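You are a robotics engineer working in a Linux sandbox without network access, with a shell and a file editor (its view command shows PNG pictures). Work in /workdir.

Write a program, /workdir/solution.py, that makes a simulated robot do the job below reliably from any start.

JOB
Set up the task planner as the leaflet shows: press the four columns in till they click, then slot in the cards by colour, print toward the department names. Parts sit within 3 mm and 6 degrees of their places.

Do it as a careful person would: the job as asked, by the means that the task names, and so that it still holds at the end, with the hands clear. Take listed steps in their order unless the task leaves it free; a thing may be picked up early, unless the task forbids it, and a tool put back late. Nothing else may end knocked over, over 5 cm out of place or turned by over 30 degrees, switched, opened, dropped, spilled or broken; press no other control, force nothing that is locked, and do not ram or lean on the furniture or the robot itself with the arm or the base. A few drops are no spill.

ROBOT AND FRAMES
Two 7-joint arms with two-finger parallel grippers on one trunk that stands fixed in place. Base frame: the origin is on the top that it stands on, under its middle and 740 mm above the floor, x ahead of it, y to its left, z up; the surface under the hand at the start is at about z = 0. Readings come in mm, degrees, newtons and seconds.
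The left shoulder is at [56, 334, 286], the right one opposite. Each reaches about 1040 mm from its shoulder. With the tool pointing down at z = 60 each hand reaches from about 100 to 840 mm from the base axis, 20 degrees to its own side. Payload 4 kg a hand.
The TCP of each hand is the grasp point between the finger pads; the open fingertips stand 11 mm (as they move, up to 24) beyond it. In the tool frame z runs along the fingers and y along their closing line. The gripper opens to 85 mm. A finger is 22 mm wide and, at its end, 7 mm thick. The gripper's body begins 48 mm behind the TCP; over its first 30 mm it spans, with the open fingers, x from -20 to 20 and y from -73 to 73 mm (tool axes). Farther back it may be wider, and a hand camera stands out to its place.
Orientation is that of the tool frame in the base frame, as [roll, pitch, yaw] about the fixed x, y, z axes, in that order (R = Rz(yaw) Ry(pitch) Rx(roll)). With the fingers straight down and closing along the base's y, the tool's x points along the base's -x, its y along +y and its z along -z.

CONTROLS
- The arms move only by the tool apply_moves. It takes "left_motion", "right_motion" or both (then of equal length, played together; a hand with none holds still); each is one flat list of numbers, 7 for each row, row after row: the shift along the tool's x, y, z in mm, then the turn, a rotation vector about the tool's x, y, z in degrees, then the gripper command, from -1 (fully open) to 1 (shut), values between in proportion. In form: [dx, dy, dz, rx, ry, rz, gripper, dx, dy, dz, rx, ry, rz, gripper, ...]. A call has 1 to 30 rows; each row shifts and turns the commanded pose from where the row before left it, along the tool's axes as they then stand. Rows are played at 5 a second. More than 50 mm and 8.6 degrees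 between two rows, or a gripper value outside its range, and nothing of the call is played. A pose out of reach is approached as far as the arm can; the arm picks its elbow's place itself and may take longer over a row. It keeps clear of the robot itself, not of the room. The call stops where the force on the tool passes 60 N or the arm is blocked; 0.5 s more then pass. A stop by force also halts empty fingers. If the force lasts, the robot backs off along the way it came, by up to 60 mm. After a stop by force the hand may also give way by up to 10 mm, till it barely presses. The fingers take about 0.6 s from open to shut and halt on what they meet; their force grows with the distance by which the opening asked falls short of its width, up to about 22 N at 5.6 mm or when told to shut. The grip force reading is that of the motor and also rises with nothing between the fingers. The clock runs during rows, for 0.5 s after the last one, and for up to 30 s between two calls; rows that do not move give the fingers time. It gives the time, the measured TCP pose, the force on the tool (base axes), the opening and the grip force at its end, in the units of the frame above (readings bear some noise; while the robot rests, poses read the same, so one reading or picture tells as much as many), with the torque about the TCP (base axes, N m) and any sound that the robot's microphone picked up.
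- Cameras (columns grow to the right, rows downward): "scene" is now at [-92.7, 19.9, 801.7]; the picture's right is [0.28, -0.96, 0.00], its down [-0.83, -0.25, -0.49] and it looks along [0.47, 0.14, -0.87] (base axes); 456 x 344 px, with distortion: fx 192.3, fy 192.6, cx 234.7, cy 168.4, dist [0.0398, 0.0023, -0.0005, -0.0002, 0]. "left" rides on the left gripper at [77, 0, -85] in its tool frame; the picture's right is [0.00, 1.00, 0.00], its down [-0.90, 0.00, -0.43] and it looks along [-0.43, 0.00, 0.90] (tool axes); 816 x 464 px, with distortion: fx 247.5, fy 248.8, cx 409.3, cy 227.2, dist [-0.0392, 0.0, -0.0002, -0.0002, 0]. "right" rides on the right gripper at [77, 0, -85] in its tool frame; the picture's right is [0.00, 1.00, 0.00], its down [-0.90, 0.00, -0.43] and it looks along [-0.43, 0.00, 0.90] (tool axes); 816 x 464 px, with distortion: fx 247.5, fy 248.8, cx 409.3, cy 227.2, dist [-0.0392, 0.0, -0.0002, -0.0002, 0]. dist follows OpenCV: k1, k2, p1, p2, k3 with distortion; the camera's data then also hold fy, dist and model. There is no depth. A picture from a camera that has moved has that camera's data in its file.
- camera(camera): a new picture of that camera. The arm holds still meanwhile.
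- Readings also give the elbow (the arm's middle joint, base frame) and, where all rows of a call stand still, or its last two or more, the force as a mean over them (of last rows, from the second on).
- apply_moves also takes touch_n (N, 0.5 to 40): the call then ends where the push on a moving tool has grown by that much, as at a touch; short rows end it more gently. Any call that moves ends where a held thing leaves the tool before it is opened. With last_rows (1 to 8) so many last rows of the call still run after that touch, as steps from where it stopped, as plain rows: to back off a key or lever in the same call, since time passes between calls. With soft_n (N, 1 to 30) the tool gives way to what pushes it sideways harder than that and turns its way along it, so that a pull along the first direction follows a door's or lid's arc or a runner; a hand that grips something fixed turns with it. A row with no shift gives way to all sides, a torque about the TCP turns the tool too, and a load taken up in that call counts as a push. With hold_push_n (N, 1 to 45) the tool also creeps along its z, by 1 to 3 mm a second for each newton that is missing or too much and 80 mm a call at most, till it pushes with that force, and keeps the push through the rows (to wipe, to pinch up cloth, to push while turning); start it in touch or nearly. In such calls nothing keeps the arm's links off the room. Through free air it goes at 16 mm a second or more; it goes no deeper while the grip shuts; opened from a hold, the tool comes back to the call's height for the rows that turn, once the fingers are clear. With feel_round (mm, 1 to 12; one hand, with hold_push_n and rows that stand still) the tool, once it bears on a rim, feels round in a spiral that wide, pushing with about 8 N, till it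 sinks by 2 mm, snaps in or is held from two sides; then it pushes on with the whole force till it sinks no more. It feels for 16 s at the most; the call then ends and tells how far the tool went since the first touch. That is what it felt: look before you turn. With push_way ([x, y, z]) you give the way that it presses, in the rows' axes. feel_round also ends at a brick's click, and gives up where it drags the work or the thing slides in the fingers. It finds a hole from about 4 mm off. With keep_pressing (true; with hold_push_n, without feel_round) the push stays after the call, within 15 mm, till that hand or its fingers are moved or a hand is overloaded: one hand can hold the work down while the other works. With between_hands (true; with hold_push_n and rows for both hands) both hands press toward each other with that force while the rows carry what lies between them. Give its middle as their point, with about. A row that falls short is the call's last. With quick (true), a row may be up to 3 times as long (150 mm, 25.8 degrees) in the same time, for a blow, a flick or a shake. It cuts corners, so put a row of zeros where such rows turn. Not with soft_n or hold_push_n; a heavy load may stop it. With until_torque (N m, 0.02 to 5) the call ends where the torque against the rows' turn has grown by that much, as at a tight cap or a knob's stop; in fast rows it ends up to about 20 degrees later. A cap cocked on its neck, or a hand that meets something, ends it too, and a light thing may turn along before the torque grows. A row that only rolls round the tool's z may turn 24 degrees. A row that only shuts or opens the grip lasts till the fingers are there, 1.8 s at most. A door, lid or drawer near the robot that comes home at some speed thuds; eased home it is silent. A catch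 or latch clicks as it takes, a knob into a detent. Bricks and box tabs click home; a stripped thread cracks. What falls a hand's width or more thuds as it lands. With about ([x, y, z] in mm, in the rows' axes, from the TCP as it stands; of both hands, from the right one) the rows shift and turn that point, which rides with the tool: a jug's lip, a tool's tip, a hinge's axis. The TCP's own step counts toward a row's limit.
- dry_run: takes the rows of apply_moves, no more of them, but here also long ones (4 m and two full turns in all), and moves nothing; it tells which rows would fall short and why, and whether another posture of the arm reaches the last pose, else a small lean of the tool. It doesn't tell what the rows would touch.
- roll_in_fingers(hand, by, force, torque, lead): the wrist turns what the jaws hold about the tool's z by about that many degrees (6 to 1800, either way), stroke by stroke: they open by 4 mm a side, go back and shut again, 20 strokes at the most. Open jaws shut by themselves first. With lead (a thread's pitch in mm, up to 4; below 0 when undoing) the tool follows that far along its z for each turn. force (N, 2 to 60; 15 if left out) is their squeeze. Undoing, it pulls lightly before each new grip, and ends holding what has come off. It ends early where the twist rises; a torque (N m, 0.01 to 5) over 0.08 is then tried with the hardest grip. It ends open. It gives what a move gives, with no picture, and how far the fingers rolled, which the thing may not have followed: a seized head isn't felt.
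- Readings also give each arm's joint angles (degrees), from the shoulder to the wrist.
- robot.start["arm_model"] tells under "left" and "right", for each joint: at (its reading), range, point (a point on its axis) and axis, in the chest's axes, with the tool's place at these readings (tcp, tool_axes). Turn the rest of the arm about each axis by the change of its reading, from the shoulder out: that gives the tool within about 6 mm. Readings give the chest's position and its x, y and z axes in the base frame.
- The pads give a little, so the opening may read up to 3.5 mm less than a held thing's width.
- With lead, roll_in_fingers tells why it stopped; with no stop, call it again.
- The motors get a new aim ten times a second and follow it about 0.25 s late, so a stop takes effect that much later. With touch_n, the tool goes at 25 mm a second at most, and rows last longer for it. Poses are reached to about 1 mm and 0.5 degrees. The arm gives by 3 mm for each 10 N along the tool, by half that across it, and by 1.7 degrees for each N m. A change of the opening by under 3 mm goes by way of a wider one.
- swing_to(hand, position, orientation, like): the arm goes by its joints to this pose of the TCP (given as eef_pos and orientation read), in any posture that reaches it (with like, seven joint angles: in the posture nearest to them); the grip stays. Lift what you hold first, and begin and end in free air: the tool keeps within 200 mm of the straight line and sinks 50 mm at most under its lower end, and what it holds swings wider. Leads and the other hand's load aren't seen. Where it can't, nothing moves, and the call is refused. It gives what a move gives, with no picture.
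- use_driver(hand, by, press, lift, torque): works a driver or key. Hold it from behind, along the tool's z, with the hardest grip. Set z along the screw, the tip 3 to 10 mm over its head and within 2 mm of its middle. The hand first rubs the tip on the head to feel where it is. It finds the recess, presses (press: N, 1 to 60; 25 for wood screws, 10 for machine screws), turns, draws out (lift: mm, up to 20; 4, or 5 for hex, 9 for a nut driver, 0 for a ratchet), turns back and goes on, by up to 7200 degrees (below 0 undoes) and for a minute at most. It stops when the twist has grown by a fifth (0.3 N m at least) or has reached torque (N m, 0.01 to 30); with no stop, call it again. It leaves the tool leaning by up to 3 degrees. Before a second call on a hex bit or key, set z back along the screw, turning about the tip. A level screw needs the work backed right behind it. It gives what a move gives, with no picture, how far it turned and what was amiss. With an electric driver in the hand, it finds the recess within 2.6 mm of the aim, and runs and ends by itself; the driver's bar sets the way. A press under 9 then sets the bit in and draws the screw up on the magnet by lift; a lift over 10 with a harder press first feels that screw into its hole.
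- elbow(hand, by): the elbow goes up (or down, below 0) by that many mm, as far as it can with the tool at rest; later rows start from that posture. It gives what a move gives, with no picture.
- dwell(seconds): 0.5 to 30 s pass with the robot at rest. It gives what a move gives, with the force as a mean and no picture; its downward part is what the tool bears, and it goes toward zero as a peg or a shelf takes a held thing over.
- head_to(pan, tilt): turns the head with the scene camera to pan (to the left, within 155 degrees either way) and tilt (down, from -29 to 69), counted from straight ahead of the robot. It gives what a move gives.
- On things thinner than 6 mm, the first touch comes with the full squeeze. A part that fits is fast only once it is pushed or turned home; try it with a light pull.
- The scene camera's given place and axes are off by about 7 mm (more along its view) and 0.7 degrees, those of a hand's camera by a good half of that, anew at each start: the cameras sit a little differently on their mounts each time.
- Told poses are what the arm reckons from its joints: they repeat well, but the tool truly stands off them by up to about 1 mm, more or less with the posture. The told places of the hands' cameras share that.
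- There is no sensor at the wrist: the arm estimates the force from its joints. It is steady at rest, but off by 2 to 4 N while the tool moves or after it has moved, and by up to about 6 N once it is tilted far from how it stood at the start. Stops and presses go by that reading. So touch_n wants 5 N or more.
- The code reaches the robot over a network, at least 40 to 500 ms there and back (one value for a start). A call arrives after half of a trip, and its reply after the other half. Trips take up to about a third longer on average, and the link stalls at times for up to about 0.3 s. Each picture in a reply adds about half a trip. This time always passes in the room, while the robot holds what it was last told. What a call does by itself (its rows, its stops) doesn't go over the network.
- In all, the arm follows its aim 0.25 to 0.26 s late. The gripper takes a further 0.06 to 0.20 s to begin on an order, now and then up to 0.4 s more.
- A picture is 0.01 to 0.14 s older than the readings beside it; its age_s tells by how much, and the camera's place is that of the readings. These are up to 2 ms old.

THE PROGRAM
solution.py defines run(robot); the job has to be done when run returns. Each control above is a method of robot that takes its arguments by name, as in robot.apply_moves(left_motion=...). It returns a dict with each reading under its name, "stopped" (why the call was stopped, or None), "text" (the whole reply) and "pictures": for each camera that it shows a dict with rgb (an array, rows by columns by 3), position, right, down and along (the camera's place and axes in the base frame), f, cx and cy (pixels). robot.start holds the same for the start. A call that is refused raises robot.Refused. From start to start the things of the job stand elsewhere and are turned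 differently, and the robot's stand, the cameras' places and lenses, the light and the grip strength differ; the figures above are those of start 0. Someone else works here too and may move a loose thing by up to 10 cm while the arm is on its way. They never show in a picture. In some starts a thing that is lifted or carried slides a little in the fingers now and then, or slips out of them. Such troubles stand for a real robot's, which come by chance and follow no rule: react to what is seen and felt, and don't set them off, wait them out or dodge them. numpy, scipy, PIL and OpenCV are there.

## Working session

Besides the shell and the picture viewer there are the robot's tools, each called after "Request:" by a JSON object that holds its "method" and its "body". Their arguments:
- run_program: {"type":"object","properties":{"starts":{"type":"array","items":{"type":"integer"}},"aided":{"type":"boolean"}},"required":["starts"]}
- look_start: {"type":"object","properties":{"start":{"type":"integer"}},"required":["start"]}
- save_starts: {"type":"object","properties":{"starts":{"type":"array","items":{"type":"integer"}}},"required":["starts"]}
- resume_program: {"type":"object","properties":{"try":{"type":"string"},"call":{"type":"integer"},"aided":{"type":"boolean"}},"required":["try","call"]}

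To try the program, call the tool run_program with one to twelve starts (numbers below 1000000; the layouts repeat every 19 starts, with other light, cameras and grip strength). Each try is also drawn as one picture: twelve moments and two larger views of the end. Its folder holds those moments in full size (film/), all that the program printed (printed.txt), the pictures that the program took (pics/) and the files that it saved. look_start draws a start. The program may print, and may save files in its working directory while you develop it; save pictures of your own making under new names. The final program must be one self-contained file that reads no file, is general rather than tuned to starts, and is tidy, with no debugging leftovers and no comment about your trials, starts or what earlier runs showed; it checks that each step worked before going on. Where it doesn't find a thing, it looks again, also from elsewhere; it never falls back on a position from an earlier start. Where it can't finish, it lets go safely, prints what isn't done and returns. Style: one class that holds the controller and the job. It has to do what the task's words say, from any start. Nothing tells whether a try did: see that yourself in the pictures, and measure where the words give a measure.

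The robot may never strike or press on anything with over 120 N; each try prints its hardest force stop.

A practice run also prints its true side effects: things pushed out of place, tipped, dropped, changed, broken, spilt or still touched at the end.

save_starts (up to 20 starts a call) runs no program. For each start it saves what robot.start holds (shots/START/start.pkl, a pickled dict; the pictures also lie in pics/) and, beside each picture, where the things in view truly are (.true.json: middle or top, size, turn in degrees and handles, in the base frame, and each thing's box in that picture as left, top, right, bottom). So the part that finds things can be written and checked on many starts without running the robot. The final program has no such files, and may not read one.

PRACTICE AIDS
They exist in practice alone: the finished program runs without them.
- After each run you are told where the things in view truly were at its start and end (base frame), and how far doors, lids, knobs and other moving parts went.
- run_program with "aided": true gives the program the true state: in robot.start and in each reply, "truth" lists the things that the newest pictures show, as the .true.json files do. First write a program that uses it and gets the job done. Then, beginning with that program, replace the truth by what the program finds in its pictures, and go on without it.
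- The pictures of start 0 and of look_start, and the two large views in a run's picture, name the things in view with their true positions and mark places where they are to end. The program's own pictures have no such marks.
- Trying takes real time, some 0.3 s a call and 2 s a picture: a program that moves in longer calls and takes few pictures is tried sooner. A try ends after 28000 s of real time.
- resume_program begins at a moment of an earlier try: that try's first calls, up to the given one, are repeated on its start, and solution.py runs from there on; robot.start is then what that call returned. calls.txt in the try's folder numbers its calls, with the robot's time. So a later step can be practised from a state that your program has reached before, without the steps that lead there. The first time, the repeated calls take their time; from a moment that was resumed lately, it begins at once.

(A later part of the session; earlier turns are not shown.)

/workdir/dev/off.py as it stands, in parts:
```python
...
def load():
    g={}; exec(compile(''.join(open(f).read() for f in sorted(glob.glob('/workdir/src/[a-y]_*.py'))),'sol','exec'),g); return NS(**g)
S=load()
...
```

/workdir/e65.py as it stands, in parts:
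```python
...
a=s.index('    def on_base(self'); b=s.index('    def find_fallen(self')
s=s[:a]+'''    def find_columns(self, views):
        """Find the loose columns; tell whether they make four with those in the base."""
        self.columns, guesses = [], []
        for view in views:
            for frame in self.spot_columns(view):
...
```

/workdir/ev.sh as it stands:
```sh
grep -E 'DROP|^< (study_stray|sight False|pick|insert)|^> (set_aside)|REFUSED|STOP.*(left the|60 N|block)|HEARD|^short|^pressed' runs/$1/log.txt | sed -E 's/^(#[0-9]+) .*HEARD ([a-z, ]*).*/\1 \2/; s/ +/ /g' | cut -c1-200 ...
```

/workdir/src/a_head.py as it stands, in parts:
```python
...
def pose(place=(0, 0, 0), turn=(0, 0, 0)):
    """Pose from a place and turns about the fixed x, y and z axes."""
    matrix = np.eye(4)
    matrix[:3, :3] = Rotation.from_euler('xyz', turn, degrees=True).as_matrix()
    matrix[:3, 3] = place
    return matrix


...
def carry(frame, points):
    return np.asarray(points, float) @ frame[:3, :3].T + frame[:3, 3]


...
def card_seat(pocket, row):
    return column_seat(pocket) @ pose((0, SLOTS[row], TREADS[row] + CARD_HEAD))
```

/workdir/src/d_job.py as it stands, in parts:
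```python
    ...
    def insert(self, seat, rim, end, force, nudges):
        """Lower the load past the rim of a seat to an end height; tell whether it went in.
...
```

```bash
cd /workdir && sh ev.sh 035_start139 | cut -c1-420; grep -E "^column|^DROP" runs/034_start206/log.txt | sed 's/  */ /g' | cut -c1-50 | tr '\n' ';'; echo; python3 - <<'EOF'
import json,glob
for f in glob.glob('/workdir/shots/16/pics/*.true.json'):
    d=json.load(open(f)); d=d if isinstance(d,list) else d.get('things',d)
    print(f[-22:],[(t['name'],t.get('centre')) for t in d if 'olumn' in t['name']])
EOF
```

```text
< pick True;
DROP [ -1.5 -4.8 127. 0. 0. -2.5];#16 thud ;< study_stray [-36.4 -3.8 12. -4.1 -0.4 0.1];> set_aside;< pick True;< pick True;#92 snap ;short 0.20 1;< insert True;< pick True;
DROP [ -2.5 0.6 126.6 0. 0. 0.9];#109 thud ;< study_stray [-107.6 0.3 9.4 -0.2 -0.5 -0.1];pressed -1.50 True 1;#158 snap ;pressed -1.90 True 2;< pick True;#179 snap ;short -0.40 3;< insert True;< pick True;
DROP [ 1.8 7.9 126.8 0. 0. -1.7];#197 thud ;< study_stray [107. 9.1 12. 4.3 0.3 0.2];> set_aside;< pick True;< pick True;#253 snap ;short -0.20 4;< insert True;#254 pop ;#263 snap ;pressed -1.00 True 4;pressed -1.40 True 4;pressed -1.10 True 4;pressed -0.90 True 4;pressed -0.60 True 4;
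column 2 [265.5 374.2 5.8 -0.1 0.2 -94.5] [ -0. 12;DROP [ 0.3 2.9 127. -0. 0. -2.7];column 2 [265.6 373.2 6.8 -0. 0.2 -89.9] [ -0. 16.;column 3 [409.1 362.5 6.9 0.2 0.3 -94.8] [ -0. 9. ;DROP [ 2. 3.9 127. 0. 0. -2.6];column 1 [ 446.7 531.9 2.8 -0.2 -6.9 -107.5] [ -0.;column 0 [245.6 479.7 5.4 -0.3 -0.3 170.2] [ -0. 5;DROP [ -9.9 -5.1 127.2 0. 0. -4.4];column 0 [265.1 375.2 6.3 -0.1 0.3 0.3] [ -0. -5.9;column 0 [265. 374.2 6. -0.2 0.6 0.4] [ -0. -4.7 5;DROP [ -4.6 8.1 127.3 0. 0. -3.2];column 0 [264.7 374.1 5.6 -0.3 0.1 0.2] [ -0. -3.5;
cs/000_scene.true.json []
cs/000_right.true.json []
ics/000_left.true.json []
```

```bash
cd /workdir && rm -rf src_v20 && cp -r src src_v20 && cat src/[a-y]_*.py > solution.py && wc -l solution.py; awk 'length>100' solution.py; cat > unused.py <<'EOF'
import ast,re,builtins
s=open('solution.py').read(); t=ast.parse(s)
names=[n.name for n in ast.walk(t) if isinstance(n,(ast.FunctionDef,ast.ClassDef))]+[x.id for n in t.body if isinstance(n,ast.Assign) for x in ast.walk(n.targets[0]) if isinstance(x,ast.Name)]+[(a.asname or a.name) for n in t.body if isinstance(n,(ast.Import,ast.ImportFrom)) for a in n.names]
print('unused',[n for n in names if len(re.findall(r'\b'+n+r'\b',s))<2])
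defs={n.name for n in ast.walk(t) if isinstance(n,ast.FunctionDef)}|set(re.findall(r'self\.(\w+)(?:, self\.\w+)* = ',s))
print('undefined',set(re.findall(r'self\.(\w+)',s))-defs)
EOF
python3 unused.py; md5sum solution.py
```

```text
1364 solution.py
unused ['__init__']
undefined set()
a8080555a2bd5db095a306e98e13a236  solution.py
```

Request:
{"method": "run_program", "body": {"starts": [210,211,212,213,214,215,216,217,218,219]}}

```text
start 210: the program ran to its end; ended at 1443 s after 630 calls; force stops 0; side effects: none; picture: runs/036_start210/film.png
truly, at the start (base frame, mm): planner base middle [336.0, 153.0, 8.0], turned -180.0 degrees; red planner card middle [301.0, -166.0, 36.0], turned -98.0 degrees; yellow planner card middle [226.0, -226.0, 36.0], turned -98.0 degrees; blue planner card middle [376.0, -106.0, 36.0], turned -98.0 degrees; green planner card middle [258.0, -231.0, 36.0], turned -98.0 degrees; red planner card middle [246.0, -87.0, 36.0], turned -98.0 degrees; red planner card middle [334.0, -171.0, 36.0], turned -98.0 degrees; green planner card middle [356.0, -245.0, 36.0], turned -98.0 degrees; yellow planner card middle [278.0, -92.0, 36.0], turned -98.0 degrees; yellow planner card middle [291.0, -235.0, 36.0], turned -98.0 degrees; blue planner card middle [236.0, -156.0, 36.0], turned -98.0 degrees; green planner card middle [366.0, -176.0, 36.0], turned -98.0 degrees; green planner card middle [311.0, -97.0, 36.0], turned -98.0 degrees; blue planner card middle [324.0, -240.0, 36.0], turned -98.0 degrees; yellow planner card middle [268.0, -161.0, 36.0], turned -98.0 degrees; red planner card middle [344.0, -102.0, 36.0], turned -98.0 degrees
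truly, at the end (base frame, mm): planner base middle [336.0, 153.0, 8.0], turned -180.0 degrees; red planner card middle [444.0, 125.0, 72.0], turned -180.0 degrees; yellow planner card middle [444.0, 154.0, 58.0], turned -180.0 degrees; blue planner card middle [444.0, 183.0, 44.0], turned 180.0 degrees; green planner card middle [229.0, 95.0, 86.0], turned -180.0 degrees; red planner card middle [444.0, 97.0, 86.0], turned -180.0 degrees; red planner card middle [372.0, 125.0, 72.0], turned -180.0 degrees; green planner card middle [228.0, 153.0, 58.0], turned -179.0 degrees; yellow planner card middle [300.0, 183.0, 44.0], turned -180.0 degrees; yellow planner card middle [372.0, 96.0, 86.0], turned 180.0 degrees; blue planner card middle [300.0, 96.0, 86.0], turned -180.0 degrees; green planner card middle [300.0, 154.0, 58.0], turned -180.0 degrees; green planner card middle [300.0, 125.0, 72.0], turned -180.0 degrees; blue planner card middle [373.0, 154.0, 58.0], turned -179.0 degrees; yellow planner card middle [229.0, 124.0, 72.0], turned -180.0 degrees; red planner card middle [228.0, 182.0, 44.0], turned -179.0 degrees
The planner is set up.

start 211: the program ran to its end; ended at 1176 s after 544 calls; force stops 0; side effects: none; picture: runs/036_start211/film.png
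truly, at the start (base frame, mm): planner base middle [309.0, 110.0, 8.0], turned -161.0 degrees; red planner card middle [300.0, -195.0, 36.0], turned -91.0 degrees; yellow planner card middle [232.0, -264.0, 36.0], turned -91.0 degrees; blue planner card middle [367.0, -126.0, 36.0], turned -91.0 degrees; green planner card middle [265.0, -264.0, 36.0], turned -91.0 degrees; red planner card middle [235.0, -124.0, 36.0], turned -91.0 degrees; red planner card middle [333.0, -196.0, 36.0], turned -91.0 degrees; green planner card middle [364.0, -266.0, 36.0], turned -91.0 degrees; yellow planner card middle [268.0, -124.0, 36.0], turned -91.0 degrees; yellow planner card middle [298.0, -265.0, 36.0], turned -91.0 degrees; blue planner card middle [234.0, -194.0, 36.0], turned -91.0 degrees; green planner card middle [366.0, -196.0, 36.0], turned -91.0 degrees; green planner card middle [301.0, -125.0, 36.0], turned -91.0 degrees; blue planner card middle [331.0, -266.0, 36.0], turned -91.0 degrees; yellow planner card middle [267.0, -194.0, 36.0], turned -91.0 degrees; red planner card middle [334.0, -126.0, 36.0], turned -91.0 degrees
truly, at the end (base frame, mm): planner base middle [309.0, 110.0, 8.0], turned -161.0 degrees; red planner card middle [421.0, 119.0, 72.0], turned -161.0 degrees; yellow planner card middle [411.0, 146.0, 58.0], turned -161.0 degrees; blue planner card middle [293.0, 45.0, 86.0], turned -161.0 degrees; green planner card middle [275.0, 100.0, 58.0], turned -161.0 degrees; red planner card middle [430.0, 91.0, 86.0], turned -161.0 degrees; red planner card middle [352.0, 95.0, 72.0], turned -162.0 degrees; green planner card middle [226.0, 22.0, 86.0], turned -161.0 degrees; yellow planner card middle [266.0, 127.0, 44.0], turned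 -161.0 degrees; yellow planner card middle [362.0, 68.0, 86.0], turned -161.0 degrees; blue planner card middle [402.0, 173.0, 44.0], turned -161.0 degrees; green planner card middle [284.0, 72.0, 72.0], turned -161.0 degrees; green planner card middle [206.0, 77.0, 58.0], turned -161.0 degrees; blue planner card middle [344.0, 123.0, 58.0], turned -161.0 degrees; yellow planner card middle [217.0, 49.0, 72.0], turned -161.0 degrees; red planner card middle [197.0, 105.0, 44.0], turned -161.0 degrees
The planner is set up.

start 212: the program ran to its end; ended at 1016 s after 545 calls; force stops 0; side effects: none; picture: runs/036_start212/film.png
truly, at the start (base frame, mm): planner base middle [310.0, 167.0, 8.0], turned -90.0 degrees; red planner card middle [256.0, -132.0, 36.0], turned -94.0 degrees; yellow planner card middle [185.0, -196.0, 36.0], turned -94.0 degrees; blue planner card middle [327.0, -67.0, 36.0], turned -94.0 degrees; green planner card middle [218.0, -199.0, 36.0], turned -94.0 degrees; red planner card middle [195.0, -57.0, 36.0], turned -94.0 degrees; red planner card middle [289.0, -134.0, 36.0], turned -94.0 degrees; green planner card middle [316.0, -206.0, 36.0], turned -94.0 degrees; yellow planner card middle [228.0, -59.0, 36.0], turned -94.0 degrees; yellow planner card middle [251.0, -201.0, 36.0], turned -94.0 degrees; blue planner card middle [190.0, -127.0, 36.0], turned -94.0 degrees; green planner card middle [322.0, -136.0, 36.0], turned -94.0 degrees; green planner card middle [261.0, -62.0, 36.0], turned -94.0 degrees; blue planner card middle [284.0, -204.0, 36.0], turned -94.0 degrees; yellow planner card middle [223.0, -129.0, 36.0], turned -94.0 degrees; red planner card middle [294.0, -64.0, 36.0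], turned -94.0 degrees
truly, at the end (base frame, mm): planner base middle [310.0, 166.0, 8.0], turned -90.0 degrees; red planner card middle [336.0, 275.0, 72.0], turned -90.0 degrees; yellow planner card middle [339.0, 59.0, 72.0], turned -88.0 degrees; blue planner card middle [308.0, 203.0, 58.0], turned -89.0 degrees; green planner card middle [338.0, 131.0, 72.0], turned -90.0 degrees; red planner card middle [366.0, 275.0, 86.0], turned -89.0 degrees; red planner card middle [337.0, 203.0, 72.0], turned -89.0 degrees; green planner card middle [308.0, 131.0, 58.0], turned -90.0 degrees; yellow planner card middle [279.0, 131.0, 44.0], turned -90.0 degrees; yellow planner card middle [367.0, 203.0, 86.0], turned -89.0 degrees; blue planner card middle [279.0, 274.0, 44.0], turned -90.0 degrees; green planner card middle [310.0, 59.0, 58.0], turned -89.0 degrees; green planner card middle [368.0, 59.0, 86.0], turned -89.0 degrees; blue planner card middle [367.0, 131.0, 86.0], turned -89.0 degrees; yellow planner card middle [308.0, 274.0, 58.0], turned -89.0 degrees; red planner card middle [280.0, 58.0, 44.0], turned -89.0 degrees
The planner is set up.

start 213: the program ran to its end; ended at 1392 s after 557 calls; force stops 0; side effects: none; picture: runs/036_start213/film.png
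truly, at the start (base frame, mm): planner base middle [210.0, 529.0, 8.0], turned -151.0 degrees; red planner card middle [306.0, 213.0, 36.0], turned -96.0 degrees; yellow planner card middle [232.0, 150.0, 36.0], turned -96.0 degrees; blue planner card middle [379.0, 275.0, 36.0], turned -96.0 degrees; green planner card middle [265.0, 147.0, 36.0], turned -96.0 degrees; red planner card middle [248.0, 289.0, 36.0], turned -96.0 degrees; red planner card middle [339.0, 209.0, 36.0], turned -96.0 degrees; green planner card middle [364.0, 136.0, 36.0], turned -96.0 degrees; yellow planner card middle [281.0, 286.0, 36.0], turned -96.0 degrees; yellow planner card middle [298.0, 143.0, 36.0], turned -96.0 degrees; blue planner card middle [240.0, 220.0, 36.0], turned -96.0 degrees; green planner card middle [371.0, 205.0, 36.0], turned -96.0 degrees; green planner card middle [313.0, 282.0, 36.0], turned -96.0 degrees; blue planner card middle [331.0, 139.0, 36.0], turned -96.0 degrees; yellow planner card middle [273.0, 216.0, 36.0], turned -96.0 degrees; red planner card middle [346.0, 279.0, 36.0], turned -96.0 degrees
truly, at the end (base frame, mm): planner base middle [210.0, 529.0, 8.0], turned -151.0 degrees; red planner card middle [255.0, 522.0, 72.0], turned -152.0 degrees; yellow planner card middle [268.0, 496.0, 86.0], turned -151.0 degrees; blue planner card middle [241.0, 547.0, 58.0], turned -152.0 degrees; green planner card middle [177.0, 513.0, 58.0], turned -151.0 degrees; red planner card middle [100.0, 504.0, 44.0], turned -151.0 degrees; red planner card middle [332.0, 530.0, 86.0], turned -152.0 degrees; green planner card middle [114.0, 478.0, 58.0], turned -151.0 degrees; yellow planner card middle [128.0, 453.0, 72.0], turned -151.0 degrees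; yellow planner card middle [163.0, 538.0, 44.0], turned -152.0 degrees; blue planner card middle [290.0, 607.0, 44.0], turned -152.0 degrees; green planner card middle [191.0, 488.0, 72.0], turned -151.0 degrees; green planner card middle [143.0, 427.0, 86.0], turned -151.0 degrees; blue planner card middle [205.0, 461.0, 86.0], turned -151.0 degrees; yellow planner card middle [303.0, 581.0, 58.0], turned -151.0 degrees; red planner card middle [317.0, 556.0, 72.0], turned -151.0 degrees
The planner is set up.

start 214: the program ran to its end; ended at 1123 s after 530 calls; force stops 0; side effects: none; picture: runs/036_start214/film.png
truly, at the start (base frame, mm): planner base middle [348.0, 168.0, 8.0], turned -96.0 degrees; red planner card middle [251.0, -118.0, 36.0], turned -84.0 degrees; yellow planner card middle [193.0, -194.0, 36.0], turned -84.0 degrees; blue planner card middle [310.0, -42.0, 36.0], turned -84.0 degrees; green planner card middle [225.0, -191.0, 36.0], turned -84.0 degrees; red planner card middle [179.0, -55.0, 36.0], turned -84.0 degrees; red planner card middle [284.0, -115.0, 36.0], turned -84.0 degrees; green planner card middle [324.0, -181.0, 36.0], turned -84.0 degrees; yellow planner card middle [212.0, -52.0, 36.0], turned -84.0 degrees; yellow planner card middle [258.0, -188.0, 36.0], turned -84.0 degrees; blue planner card middle [186.0, -125.0, 36.0], turned -84.0 degrees; green planner card middle [317.0, -112.0, 36.0], turned -84.0 degrees; green planner card middle [244.0, -48.0, 36.0], turned -84.0 degrees; blue planner card middle [291.0, -184.0, 36.0], turned -84.0 degrees; yellow planner card middle [219.0, -121.0, 36.0], turned -84.0 degrees; red planner card middle [277.0, -45.0, 36.0], turned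 -84.0 degrees
truly, at the end (base frame, mm): planner base middle [348.0, 168.0, 8.0], turned -96.0 degrees; red planner card middle [388.0, 272.0, 72.0], turned -97.0 degrees; yellow planner card middle [314.0, 136.0, 44.0], turned -97.0 degrees; blue planner card middle [401.0, 126.0, 86.0], turned -96.0 degrees; green planner card middle [343.0, 132.0, 58.0], turned -97.0 degrees; red planner card middle [417.0, 269.0, 86.0], turned -96.0 degrees; red planner card middle [306.0, 64.0, 44.0], turned -96.0 degrees; green planner card middle [372.0, 129.0, 72.0], turned -97.0 degrees; yellow planner card middle [359.0, 275.0, 58.0], turned -97.0 degrees; yellow planner card middle [409.0, 198.0, 86.0], turned -96.0 degrees; blue planner card middle [330.0, 279.0, 44.0], turned -97.0 degrees; green planner card middle [392.0, 54.0, 86.0], turned -97.0 degrees; green planner card middle [335.0, 60.0, 58.0], turned -96.0 degrees; blue planner card middle [351.0, 204.0, 58.0], turned -96.0 degrees; yellow planner card middle [364.0, 57.0, 72.0], turned -97.0 degrees; red planner card middle [380.0, 201.0, 72.0], turned -96.0 degrees
The planner is set up.

start 215: the program ran to its end; ended at 1117 s after 538 calls; force stops 0; side effects: none; picture: runs/036_start215/film.png
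truly, at the start (base frame, mm): planner base middle [393.0, 106.0, 8.0], turned 89.0 degrees; red planner card middle [289.0, -188.0, 36.0], turned -89.0 degrees; yellow planner card middle [224.0, -260.0, 36.0], turned -89.0 degrees; blue planner card middle [353.0, -117.0, 36.0], turned -89.0 degrees; green planner card middle [257.0, -259.0, 36.0], turned -89.0 degrees; red planner card middle [221.0, -120.0, 36.0], turned -89.0 degrees; red planner card middle [322.0, -187.0, 36.0], turned -89.0 degrees; green planner card middle [356.0, -256.0, 36.0], turned -89.0 degrees; yellow planner card middle [254.0, -119.0, 36.0], turned -89.0 degrees; yellow planner card middle [290.0, -258.0, 36.0], turned -89.0 degrees; blue planner card middle [223.0, -190.0, 36.0], turned -89.0 degrees; green planner card middle [355.0, -186.0, 36.0], turned -89.0 degrees; green planner card middle [287.0, -118.0, 36.0], turned -89.0 degrees; blue planner card middle [323.0, -257.0, 36.0], turned -89.0 degrees; yellow planner card middle [256.0, -189.0, 36.0], turned -89.0 degrees; red planner card middle [320.0, -117.0, 36.0], turned -89.0 degrees
truly, at the end (base frame, mm): planner base middle [393.0, 106.0, 8.0], turned 89.0 degrees; red planner card middle [424.0, 214.0, 44.0], turned 89.0 degrees; yellow planner card middle [336.0, 71.0, 86.0], turned 89.0 degrees; blue planner card middle [393.0, 70.0, 58.0], turned 89.0 degrees; green planner card middle [338.0, 214.0, 86.0], turned 90.0 degrees; red planner card middle [365.0, 70.0, 72.0], turned 89.0 degrees; red planner card middle [335.0, -1.0, 86.0], turned 89.0 degrees; green planner card middle [395.0, 142.0, 58.0], turned 89.0 degrees; yellow planner card middle [423.0, 141.0, 44.0], turned 89.0 degrees; yellow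 planner card middle [393.0, -3.0, 58.0], turned 89.0 degrees; blue planner card middle [336.0, 142.0, 86.0], turned 89.0 degrees; green planner card middle [366.0, 142.0, 72.0], turned 89.0 degrees; green planner card middle [396.0, 213.0, 58.0], turned 89.0 degrees; blue planner card middle [422.0, -3.0, 44.0], turned 90.0 degrees; yellow planner card middle [367.0, 214.0, 72.0], turned 90.0 degrees; red planner card middle [364.0, -2.0, 72.0], turned 90.0 degrees
The planner is set up.

start 216: the program ran to its end; ended at 1220 s after 538 calls; force stops 0; side effects: none; picture: runs/036_start216/film.png
truly, at the start (base frame, mm): planner base middle [315.0, 138.0, 8.0], turned 14.0 degrees; red planner card middle [302.0, -193.0, 36.0], turned -91.0 degrees; yellow planner card middle [235.0, -262.0, 36.0], turned -91.0 degrees; blue planner card middle [369.0, -124.0, 36.0], turned -91.0 degrees; green planner card middle [268.0, -262.0, 36.0], turned -91.0 degrees; red planner card middle [237.0, -122.0, 36.0], turned -91.0 degrees; red planner card middle [335.0, -193.0, 36.0], turned -91.0 degrees; green planner card middle [367.0, -264.0, 36.0], turned -91.0 degrees; yellow planner card middle [270.0, -122.0, 36.0], turned -91.0 degrees; yellow planner card middle [301.0, -263.0, 36.0], turned -91.0 degrees; blue planner card middle [236.0, -192.0, 36.0], turned -91.0 degrees; green planner card middle [368.0, -194.0, 36.0], turned -91.0 degrees; green planner card middle [303.0, -123.0, 36.0], turned -91.0 degrees; blue planner card middle [334.0, -263.0, 36.0], turned -91.0 degrees; yellow planner card middle [269.0, -192.0, 36.0], turned -91.0 degrees; red planner card middle [336.0, -123.0, 36.0], turned -91.0 degrees
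truly, at the end (base frame, mm): planner base middle [315.0, 138.0, 8.0], turned 14.0 degrees; red planner card middle [204.0, 138.0, 72.0], turned 14.0 degrees; yellow planner card middle [358.0, 118.0, 44.0], turned 14.0 degrees; blue planner card middle [218.0, 83.0, 44.0], turned 14.0 degrees; green planner card middle [350.0, 146.0, 58.0], turned 14.0 degrees; red planner card middle [428.0, 135.0, 44.0], turned 15.0 degrees; red planner card middle [196.0, 167.0, 86.0], turned 14.0 degrees; green planner card middle [406.0, 219.0, 86.0], turned 14.0 degrees; yellow planner card middle [211.0, 110.0, 58.0], turned 14.0 degrees; yellow planner card middle [266.0, 184.0, 86.0], turned 14.0 degrees; blue planner card middle [280.0, 128.0, 58.0], turned 14.0 degrees; green planner card middle [344.0, 174.0, 72.0], turned 14.0 degrees; green planner card middle [421.0, 163.0, 58.0], turned 14.0 degrees; blue planner card middle [336.0, 202.0, 86.0], turned 14.0 degrees; yellow planner card middle [413.0, 191.0, 72.0], turned 14.0 degrees; red planner card middle [273.0, 156.0, 72.0], turned 14.0 degrees
The planner is set up.

start 217: the program ran to its end; ended at 1364 s after 571 calls; force stops 0; side effects: none; picture: runs/036_start217/film.png
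truly, at the start (base frame, mm): planner base middle [292.0, 123.0, 8.0], turned 108.0 degrees; red planner card middle [308.0, -167.0, 36.0], turned -88.0 degrees; yellow planner card middle [244.0, -239.0, 36.0], turned -88.0 degrees; blue planner card middle [372.0, -95.0, 36.0], turned -88.0 degrees; green planner card middle [277.0, -238.0, 36.0], turned -88.0 degrees; red planner card middle [240.0, -99.0, 36.0], turned -88.0 degrees; red planner card middle [341.0, -166.0, 36.0], turned -88.0 degrees; green planner card middle [376.0, -235.0, 36.0], turned -88.0 degrees; yellow planner card middle [273.0, -98.0, 36.0], turned -88.0 degrees; yellow planner card middle [310.0, -237.0, 36.0], turned -88.0 degrees; blue planner card middle [242.0, -169.0, 36.0], turned -88.0 degrees; green planner card middle [374.0, -165.0, 36.0], turned -88.0 degrees; green planner card middle [306.0, -97.0, 36.0], turned -88.0 degrees; blue planner card middle [343.0, -236.0, 36.0], turned -88.0 degrees; yellow planner card middle [275.0, -168.0, 36.0], turned -88.0 degrees; red planner card middle [339.0, -96.0, 36.0], turned -88.0 degrees
truly, at the end (base frame, mm): planner base middle [292.0, 123.0, 8.0], turned 108.0 degrees; red planner card middle [277.0, 80.0, 72.0], turned 108.0 degrees; yellow planner card middle [310.0, 166.0, 44.0], turned 108.0 degrees; blue planner card middle [226.0, 140.0, 86.0], turned 108.0 degrees; green planner card middle [260.0, 227.0, 58.0], turned 108.0 degrees; red planner card middle [288.0, 236.0, 44.0], turned 108.0 degrees; red planner card middle [299.0, 12.0, 72.0], turned 108.0 degrees; green planner card middle [282.0, 158.0, 58.0], turned 108.0 degrees; yellow planner card middle [249.0, 71.0, 86.0], turned 108.0 degrees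; yellow planner card middle [326.0, 21.0, 58.0], turned 108.0 degrees; blue planner card middle [354.0, 29.0, 44.0], turned 108.0 degrees; green planner card middle [204.0, 209.0, 86.0], turned 108.0 degrees; green planner card middle [254.0, 149.0, 72.0], turned 107.0 degrees; blue planner card middle [304.0, 89.0, 58.0], turned 108.0 degrees; yellow planner card middle [232.0, 217.0, 72.0], turned 108.0 degrees; red planner card middle [271.0, 2.0, 86.0], turned 108.0 degrees
The planner is set up.

start 218: the program ran to its end; ended at 1390 s after 556 calls; force stops 0; side effects: none; picture: runs/036_start218/film.png
truly, at the start (base frame, mm): planner base middle [288.0, 133.0, 8.0], turned 85.0 degrees; red planner card middle [298.0, -167.0, 36.0], turned -88.0 degrees; yellow planner card middle [235.0, -239.0, 36.0], turned -88.0 degrees; blue planner card middle [361.0, -94.0, 36.0], turned -88.0 degrees; green planner card middle [268.0, -238.0, 36.0], turned -88.0 degrees; red planner card middle [229.0, -100.0, 36.0], turned -88.0 degrees; red planner card middle [331.0, -165.0, 36.0], turned -88.0 degrees; green planner card middle [367.0, -234.0, 36.0], turned -88.0 degrees; yellow planner card middle [262.0, -98.0, 36.0], turned -88.0 degrees; yellow planner card middle [301.0, -237.0, 36.0], turned -88.0 degrees; blue planner card middle [232.0, -169.0, 36.0], turned -88.0 degrees; green planner card middle [364.0, -164.0, 36.0], turned -88.0 degrees; green planner card middle [295.0, -97.0, 36.0], turned -88.0 degrees; blue planner card middle [334.0, -235.0, 36.0], turned -88.0 degrees; yellow planner card middle [265.0, -168.0, 36.0], turned -88.0 degrees; red planner card middle [328.0, -95.0, 36.0], turned -88.0 degrees
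truly, at the end (base frame, mm): planner base middle [288.0, 132.0, 8.0], turned 85.0 degrees; red planner card middle [257.0, 99.0, 72.0], turned 85.0 degrees; yellow planner card middle [321.0, 165.0, 44.0], turned 85.0 degrees; blue planner card middle [286.0, 97.0, 58.0], turned 85.0 degrees; green planner card middle [299.0, 240.0, 58.0], turned 85.0 degrees; red planner card middle [328.0, 237.0, 44.0], turned 85.0 degrees; red planner card middle [251.0, 28.0, 72.0], turned 85.0 degrees; green planner card middle [241.0, 245.0, 86.0], turned 85.0 degrees; yellow planner card middle [229.0, 102.0, 86.0], turned 85.0 degrees; yellow planner card middle [279.0, 24.0, 58.0], turned 85.0 degrees; blue planner card middle [235.0, 173.0, 86.0], turned 85.0 degrees; green planner card middle [263.0, 171.0, 72.0], turned 84.0 degrees; green planner card middle [293.0, 168.0, 58.0], turned 84.0 degrees; blue planner card middle [308.0, 23.0, 44.0], turned 85.0 degrees; yellow planner card middle [271.0, 243.0, 72.0], turned 85.0 degrees; red planner card middle [222.0, 30.0, 86.0], turned 85.0 degrees
The planner is set up.

start 219: the program ran to its end; ended at 1115 s after 548 calls; force stops 0; side effects: none; picture: runs/036_start219/film.png
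truly, at the start (base frame, mm): planner base middle [320.0, 203.0, 8.0], turned -85.0 degrees; red planner card middle [265.0, -75.0, 36.0], turned -90.0 degrees; yellow planner card middle [199.0, -145.0, 36.0], turned -90.0 degrees; blue planner card middle [331.0, -5.0, 36.0], turned -90.0 degrees; green planner card middle [232.0, -145.0, 36.0], turned -90.0 degrees; red planner card middle [199.0, -5.0, 36.0], turned -90.0 degrees; red planner card middle [298.0, -75.0, 36.0], turned -90.0 degrees; green planner card middle [331.0, -145.0, 36.0], turned -90.0 degrees; yellow planner card middle [232.0, -5.0, 36.0], turned -90.0 degrees; yellow planner card middle [265.0, -145.0, 36.0], turned -90.0 degrees; blue planner card middle [199.0, -75.0, 36.0], turned -90.0 degrees; green planner card middle [331.0, -75.0, 36.0], turned -90.0 degrees; green planner card middle [265.0, -5.0, 36.0], turned -90.0 degrees; blue planner card middle [298.0, -145.0, 36.0], turned -90.0 degrees; yellow planner card middle [232.0, -75.0, 36.0], turned -90.0 degrees; red planner card middle [298.0, -5.0, 36.0], turned -90.0 degrees
truly, at the end (base frame, mm): planner base middle [320.0, 203.0, 8.0], turned -85.0 degrees; red planner card middle [345.0, 241.0, 72.0], turned -85.0 degrees; yellow planner card middle [358.0, 98.0, 72.0], turned -85.0 degrees; blue planner card middle [380.0, 173.0, 86.0], turned -85.0 degrees; green planner card middle [387.0, 101.0, 86.0], turned -85.0 degrees; red planner card middle [300.0, 93.0, 44.0], turned -85.0 degrees; red planner card middle [338.0, 313.0, 72.0], turned -85.0 degrees; green planner card middle [351.0, 170.0, 72.0], turned -85.0 degrees; yellow planner card middle [373.0, 244.0, 86.0], turned -85.0 degrees; yellow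 planner card middle [293.0, 165.0, 44.0], turned -85.0 degrees; blue planner card middle [280.0, 308.0, 44.0], turned -85.0 degrees; green planner card middle [322.0, 168.0, 58.0], turned -85.0 degrees; green planner card middle [329.0, 96.0, 58.0], turned -85.0 degrees; blue planner card middle [315.0, 240.0, 58.0], turned -84.0 degrees; yellow planner card middle [308.0, 311.0, 58.0], turned -85.0 degrees; red planner card middle [367.0, 316.0, 86.0], turned -85.0 degrees
The planner is set up.
```

```bash
cd /workdir && cat > chk.py <<'EOF'
import sys; sys.path.insert(0,'dev')
from off import *
D='''210 336 153 -180|r 444 125 72 -180|y 444 154 58 -180|b 444 183 44 180|g 229 95 86 -180|r 444 97 86 -180|r 372 125 72 -180|g 228 153 58 -179|y 300 183 44 -180|y 372 96 86 180|b 300 96 86 -180|g 300 154 58 -180|g 300 125 72 -180|b 373 154 58 -179|y 229 124 72 -180|r 228 182 44 -179
211 309 110 -161|r 421 119 72 -161|y 411 146 58 -161|b 293 45 86 -161|g 275 100 58 -161|r 430 91 86 -161|r 352 95 72 -162|g 226 22 86 -161|y 266 127 44 -161|y 362 68 86 -161|b 402 173 44 -161|g 284 72 72 -161|g 206 77 58 -161|b 344 123 58 -161|y 217 49 72 -161|r 197 105 44 -161
212 310 166 -90|r 336 275 72 -90|y 339 59 72 -88|b 308 203 58 -89|g 338 131 72 -90|r 366 275 86 -89|r 337 203 72 -89|g 308 131 58 -90|y 279 131 44 -90|y 367 203 86 -89|b 279 274 44 -90|g 310 59 58 -89|g 368 59 86 -89|b 367 131 86 -89|y 308 274 58 -89|r 280 58 44 -89
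213 210 529 -151|r 255 522 72 -152|y 268 496 86 -151|b 241 547 58 -152|g 177 513 58 -151|r 100 504 44 -151|r 332 530 86 -152|g 114 478 58 -151|y 128 453 72 -151|y 163 538 44 -152|b 290 607 44 -152|g 191 488 72 -151|g 143 427 86 -151|b 205 461 86 -151|y 303 581 58 -151|r 317 556 72 -151
214 348 168 -96|r 388 272 72 -97|y 314 136 44 -97|b 401 126 86 -96|g 343 132 58 -97|r 417 269 86 -96|r 306 64 44 -96|g 372 129 72 -97|y 359 275 58 -97|y 409 198 86 -96|b 330 279 44 -97|g 392 54 86 -97|g 335 60 58 -96|b 351 204 58 -96|y 364 57 72 -97|r 380 201 72 -96
215 393 106 89|r 424 214 44 89|y 336 71 86 89|b 393 70 58 89|g 338 214 86 90|r 365 70 72 89|r 335 -1 86 89|g 395 142 58 89|y 423 141 44 89|y 393 -3 58 89|b 336 142 86 89|g 366 142 72 89|g 396 213 58 89|b 422 -3 44 90|y 367 214 72 90|r 364 -2 72 90
216 315 138 14|r 204 138 72 14|y 358 118 44 14|b 218 83 44 14|g 350 146 58 14|r 428 135 44 15|r 196 167 86 14|g 406 219 86 14|y 211 110 58 14|y 266 184 86 14|b 280 128 58 14|g 344 174 72 14|g 421 163 58 14|b 336 202 86 14|y 413 191 72 14|r 273 156 72 14
217 292 123 108|r 277 80 72 108|y 310 166 44 108|b 226 140 86 108|g 260 227 58 108|r 288 236 44 108|r 299 12 72 108|g 282 158 58 108|y 249 71 86 108|y 326 21 58 108|b 354 29 44 108|g 204 209 86 108|g 254 149 72 107|b 304 89 58 108|y 232 217 72 108|r 271 2 86 108
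218 288 132 85|r 257 99 72 85|y 321 165 44 85|b 286 97 58 85|g 299 240 58 85|r 328 237 44 85|r 251 28 72 85|g 241 245 86 85|y 229 102 86 85|y 279 24 58 85|b 235 173 86 85|g 263 171 72 84|g 293 168 58 84|b 308 23 44 85|y 271 243 72 85|r 222 30 86 85
219 320 203 -85|r 345 241 72 -85|y 358 98 72 -85|b 380 173 86 -85|g 387 101 86 -85|r 300 93 44 -85|r 338 313 72 -85|g 351 170 72 -85|y 373 244 86 -85|y 293 165 44 -85|b 280 308 44 -85|g 322 168 58 -85|g 329 96 58 -85|b 315 240 58 -84|y 308 311 58 -85|r 367 316 86 -85'''
for l in D.split('\n'):
    h,*cs=l.split('|'); n,x,y,a=map(float,h.split()); B=S.pose((x,y,0),(0,0,a))@S.pose((0,13.55,0)); got={}; e=[]; t=[]
    for c in cs:
        k,*v=c.split(); v=np.array(v,float)
        d,slot=min((np.linalg.norm(S.carry(B@S.card_seat(*s),(0,0,-29))-v[:3]),s) for s in np.ndindex(4,4)); got[slot]=k; e.append(d); t.append(abs((v[3]-a+180)%360-180))
    print(int(n),' '.join(''.join(got.get((p,r),'-') for p in range(4)) for r in (3,2,1,0)),'worst %.1f mm %.0f deg'%(max(e),max(t)))
EOF
python3 chk.py; for s in 210 211 212 213 214 215 216 217 218 219; do printf "$s "; sed -n '45,700p' runs/036_start$s/calls.txt | awk '{c=substr($4,1,1); if(c=="c"){printf "%d%s ", n, s; n=0; s=""} else if(c=="a") n++; else s=s "s"}'; echo; done; python3 - <<'EOF'
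import glob,os,cv2,numpy as np
ims=[]
for d in sorted(glob.glob('/workdir/runs/036_*')):
    f=sorted(glob.glob(d+'/pics/*left.png'),key=lambda f:int(os.path.basename(f).split('_')[0]))[-1]
    im=cv2.imread(f)[65:245,270:550][::-1,::-1]; im=(255*(cv2.resize(im,None,fx=1.45,fy=1.45,interpolation=cv2.INTER_CUBIC)/255.)**.75).astype(np.uint8); cv2.putText(im,d[-3:],(2,20),0,.7,(0,0,255),2); ims.append(im)
ims+=[ims[0]*0]*(-len(ims)%4)
cv2.imwrite('/workdir/o.png',np.vstack([np.hstack(ims[i:i+4]) for i in range(0,len(ims),4)]))
EOF
```

```text
210 rybg rrgy ybgg b-yr worst 1.5 mm 1 deg
211 rybg rrgy ybgg b-yr worst 1.9 mm 1 deg
212 rybg rrgy ybgg b-yr worst 2.3 mm 2 deg
213 rybg rrgy ybgg b-yr worst 1.6 mm 1 deg
214 rybg rrgy ybgg b-yr worst 1.7 mm 1 deg
215 rybg rrgy ybgg b-yr worst 1.5 mm 1 deg
216 rybg rrgy ybgg b-yr worst 1.3 mm 1 deg
217 rybg rrgy ybgg b-yr worst 1.5 mm 1 deg
218 rybg rrgy ybgg b-yr worst 1.9 mm 1 deg
219 rybg rrgy ybgg b-yr worst 1.8 mm 1 deg
210 0 1s 3s 1 6s 1 8s 1 7sss 1s 1s 1s 1s 3s 1 12ss 3s 1 9ss 1s 3s 1 6s 1 9s 6s 1 6s 1 9s 6s 1 6s 1 9s 6s 6s 6s 6s 6s 6s 1 11s 6s 1 3 11s 6s 1 10s 7s 1 11s 7ss 1 10ss 6s 1 11s 6s 1 10s 7s 1 11s 6ss 1 10ss 7s 1 11ss 6s 1 11s 6s 1 11s 7s 1 11ss 7s 1 10s 6s 1 10s 
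211 1 1s 3s 1 6s 1 7ss 1 7s 1 9s 6s 1 6s 1 9s 6ss 1 7ss 1 9s 6s 6s 6s 6s 7s 1 10s 7s 1 10s 7s 1 10s 7s 1 11s 6s 1 10s 6s 1 10s 6s 1 10s 6s 1 10s 6s 1 4 11s 6s 1 10s 6s 1 11s 7s 1 10s 6s 1 11s 7s 1 11s 6s 1 10s 
212 1 1s 3s 1 7ss 1 8s 1 7s 1 9s 6s 1 6s 1 8s 1 7s 1 9s 6s 6s 6s 6s 6s 6s 1 11s 6s 1 10s 7s 1 10s 6s 1 11s 6s 1 11s 6s 1 10s 7s 1 11s 7s 1 11s 6s 1 11s 7s 1 11s 7s 1 11s 7s 1 11s 7s 1 11s 6s 1 11s 6s 1 10s 
213 0 1s 1s 1s 1s 3s 1 6ss 1 8ss 1 7s 1 8s 1 7s 1 9s 6s 1 7s 1 9s 6s 6s 6s 6s 6s 7s 1 10s 6s 1 10s 7s 1 11s 6ss 1 10s 6s 1 11s 7s 1 11s 6s 1 11ss 6ss 1 11s 6s 1 10s 6s 1 11s 6s 1 10ss 7ss 1 10s 6ss 1 10s 7s 1 11ss 6ss 1 10ss 
214 1s 1s 3s 1 10ss 1 8ss 1 6ss 1 8s 1 7s 1 8s 1 7s 1 9s 6s 6s 6s 6s 7s 1 10s 7s 1 10s 6s 1 10s 7s 1 10s 6s 1 11s 7s 1 11s 6s 1 11s 6s 1 10s 7s 1 11s 6s 1 10s 6s 1 11s 7s 1 11s 6s 1 11s 6s 1 10s 6s 1 10s 
215 1s 1s 3s 1 6s 1 8s 1 6s 1 8s 1 6s 1 4 8s 1 7s 1 9s 6s 6s 6s 6s 6s 6s 1 10s 6s 1 10s 7s 1 10s 7s 1 11s 7s 1 10s 7s 1 10s 7s 1 11s 6s 1 10s 7s 1 11s 6s 1 10s 6s 1 10s 6s 1 11s 6s 1 10s 6s 1 4 11s 7s 1 10s 
216 1s 1s 3s 1 6s 1 8s 1 7s 1 9s 6s 1 6s 1 9s 6s 1 7s 1 9s 6s 6s 6s 6s 7s 1 11s 6s 1 10s 6s 1 11s 6s 1 10s 7s 1 10s 6s 1 11s 6s 1 11s 7s 1 10s 6s 1 11s 6s 1 11s 6s 1 10s 6s 1 10s 7s 1 11s 6s 1 10s 6s 1 10s 
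217 1s 1s 3s 1 7s 1 8s 1 7s 1 9s 6s 1 6s 1 8s 1 6s 1 8s 6s 6s 6s 6s 6ss 6ss 1 10ss 6ss 1 11s 6s 1 10s 7s 1 10s 7 6ss 1 10ss 8 7ss 1 11ss 6ss 1 11ss 6ss 1 10s 7ss 1 11ss 6ss 1 10ss 6s 1 11s 7s 1 10s 6ss 1 11ss 7s 1 11s 6s 1 10s 
218 1s 1s 3s 1 6ss 1 8s 1 6s 1 7s 1 6s 1 9s 6s 1 7s 1 9s 6s 6s 6s 6s 6ss 6ss 1 10s 7s 1 4 11s 6s 1 10s 7s 1 10s 6s 1 11s 7s 1 10s 6s 1 11s 6s 1 10s 7s 1 11s 6s 1 10s 7s 1 10s 7s 1 4 11s 7s 1 4 11s 6s 1 10s 7s 1 10s 
219 1 1s 1s 1s 1s 1s 3s 1 7s 1 7s 1 6ss 1 8ss 1 6s 1 8ss 1 6ss 1 9s 6s 6s 6s 6s 7s 1 11s 7s 1 11s 7s 1 10s 7s 1 10s 6s 1 11s 7s 1 10s 6s 1 11s 6s 1 10s 6s 1 11s 7s 1 11s 6s 1 10s 6s 1 10s 7s 1 11s 7s 1 11s 7s 1 4 3 10s 
```

View /workdir/o.png

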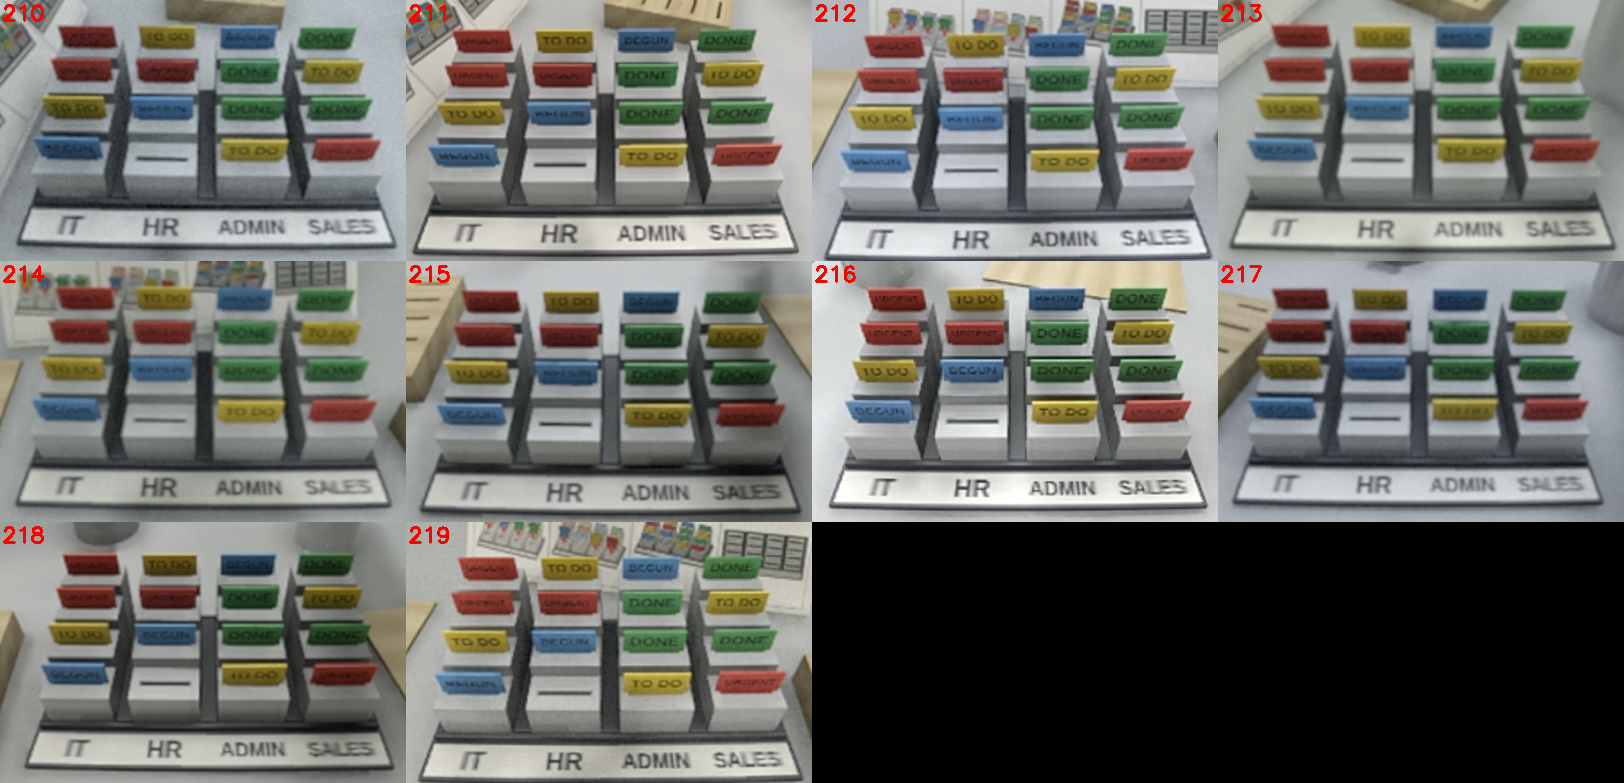

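```bash
cd /workdir && md5sum solution.py && wc -l solution.py && ls runs | tail -12 && echo && cat runs/036_start210/printed.txt && echo && cut -c1-170 runs/036_start210/calls.txt | head -90
```

```text
a8080555a2bd5db095a306e98e13a236  solution.py
1364 solution.py
034_start206
035_start139
036_start210
036_start211
036_start212
036_start213
036_start214
036_start215
036_start216
036_start217
036_start218
036_start219

The planner is set up.

1 1.8 s swing_to
2 6.2 s swing_to
3 7.5 s apply_moves
4 18.3 s swing_to
5 19.6 s apply_moves
6 20.0 s camera
7 23.3 s swing_to
8 24.5 s apply_moves
9 24.8 s camera
10 27.7 s swing_to
11 29.1 s apply_moves
12 29.4 s camera
13 32.7 s swing_to
14 33.9 s apply_moves
15 34.3 s camera
16 37.2 s swing_to
17 38.4 s apply_moves
18 38.8 s camera
19 41.4 s swing_to
20 42.6 s apply_moves
21 42.9 s camera
22 47.8 s swing_to
23 49.0 s apply_moves
24 49.4 s camera
25 55.0 s swing_to
26 56.2 s apply_moves
27 56.6 s camera
28 62.4 s swing_to
29 63.6 s apply_moves
30 64.0 s camera
31 77.8 s swing_to
32 79.0 s apply_moves
33 79.3 s camera
34 87.1 s swing_to
35 88.3 s apply_moves
36 88.6 s camera
37 101.9 s swing_to
38 103.1 s apply_moves
39 103.5 s camera
40 109.0 s swing_to
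41 110.2 s apply_moves
42 110.6 s camera
43 116.1 s swing_to
44 117.4 s apply_moves
45 117.7 s camera
46 121.5 s swing_to
47 122.7 s apply_moves
48 123.0 s camera
49 133.6 s apply_moves
50 135.5 s apply_moves
51 140.7 s swing_to
52 142.0 s apply_moves
53 142.3 s camera
54 144.2 s apply_moves
55 144.6 s camera
56 146.4 s apply_moves
57 149.6 s apply_moves
58 151.6 s apply_moves
59 153.9 s apply_moves
60 155.5 s apply_moves
61 159.5 s swing_to
62 160.8 s apply_moves
63 161.1 s camera
64 167.5 s apply_moves
65 167.8 s camera
66 170.3 s apply_moves
67 171.5 s apply_moves
68 175.8 s apply_moves
69 177.7 s apply_moves
70 179.3 s apply_moves
71 181.1 s apply_moves
72 183.0 s apply_moves
73 189.2 s swing_to
74 190.4 s apply_moves
75 190.8 s camera
76 192.5 s apply_moves
77 192.9 s camera
78 194.6 s apply_moves
79 197.8 s apply_moves
80 199.9 s apply_moves
81 202.1 s apply_moves
82 203.7 s apply_moves
83 215.0 s swing_to
84 217.8 s swing_to
85 219.0 s apply_moves
86 225.0 s swing_to
87 226.2 s apply_moves
88 226.6 s camera
89 234.2 s swing_to
90 235.5 s apply_moves
```

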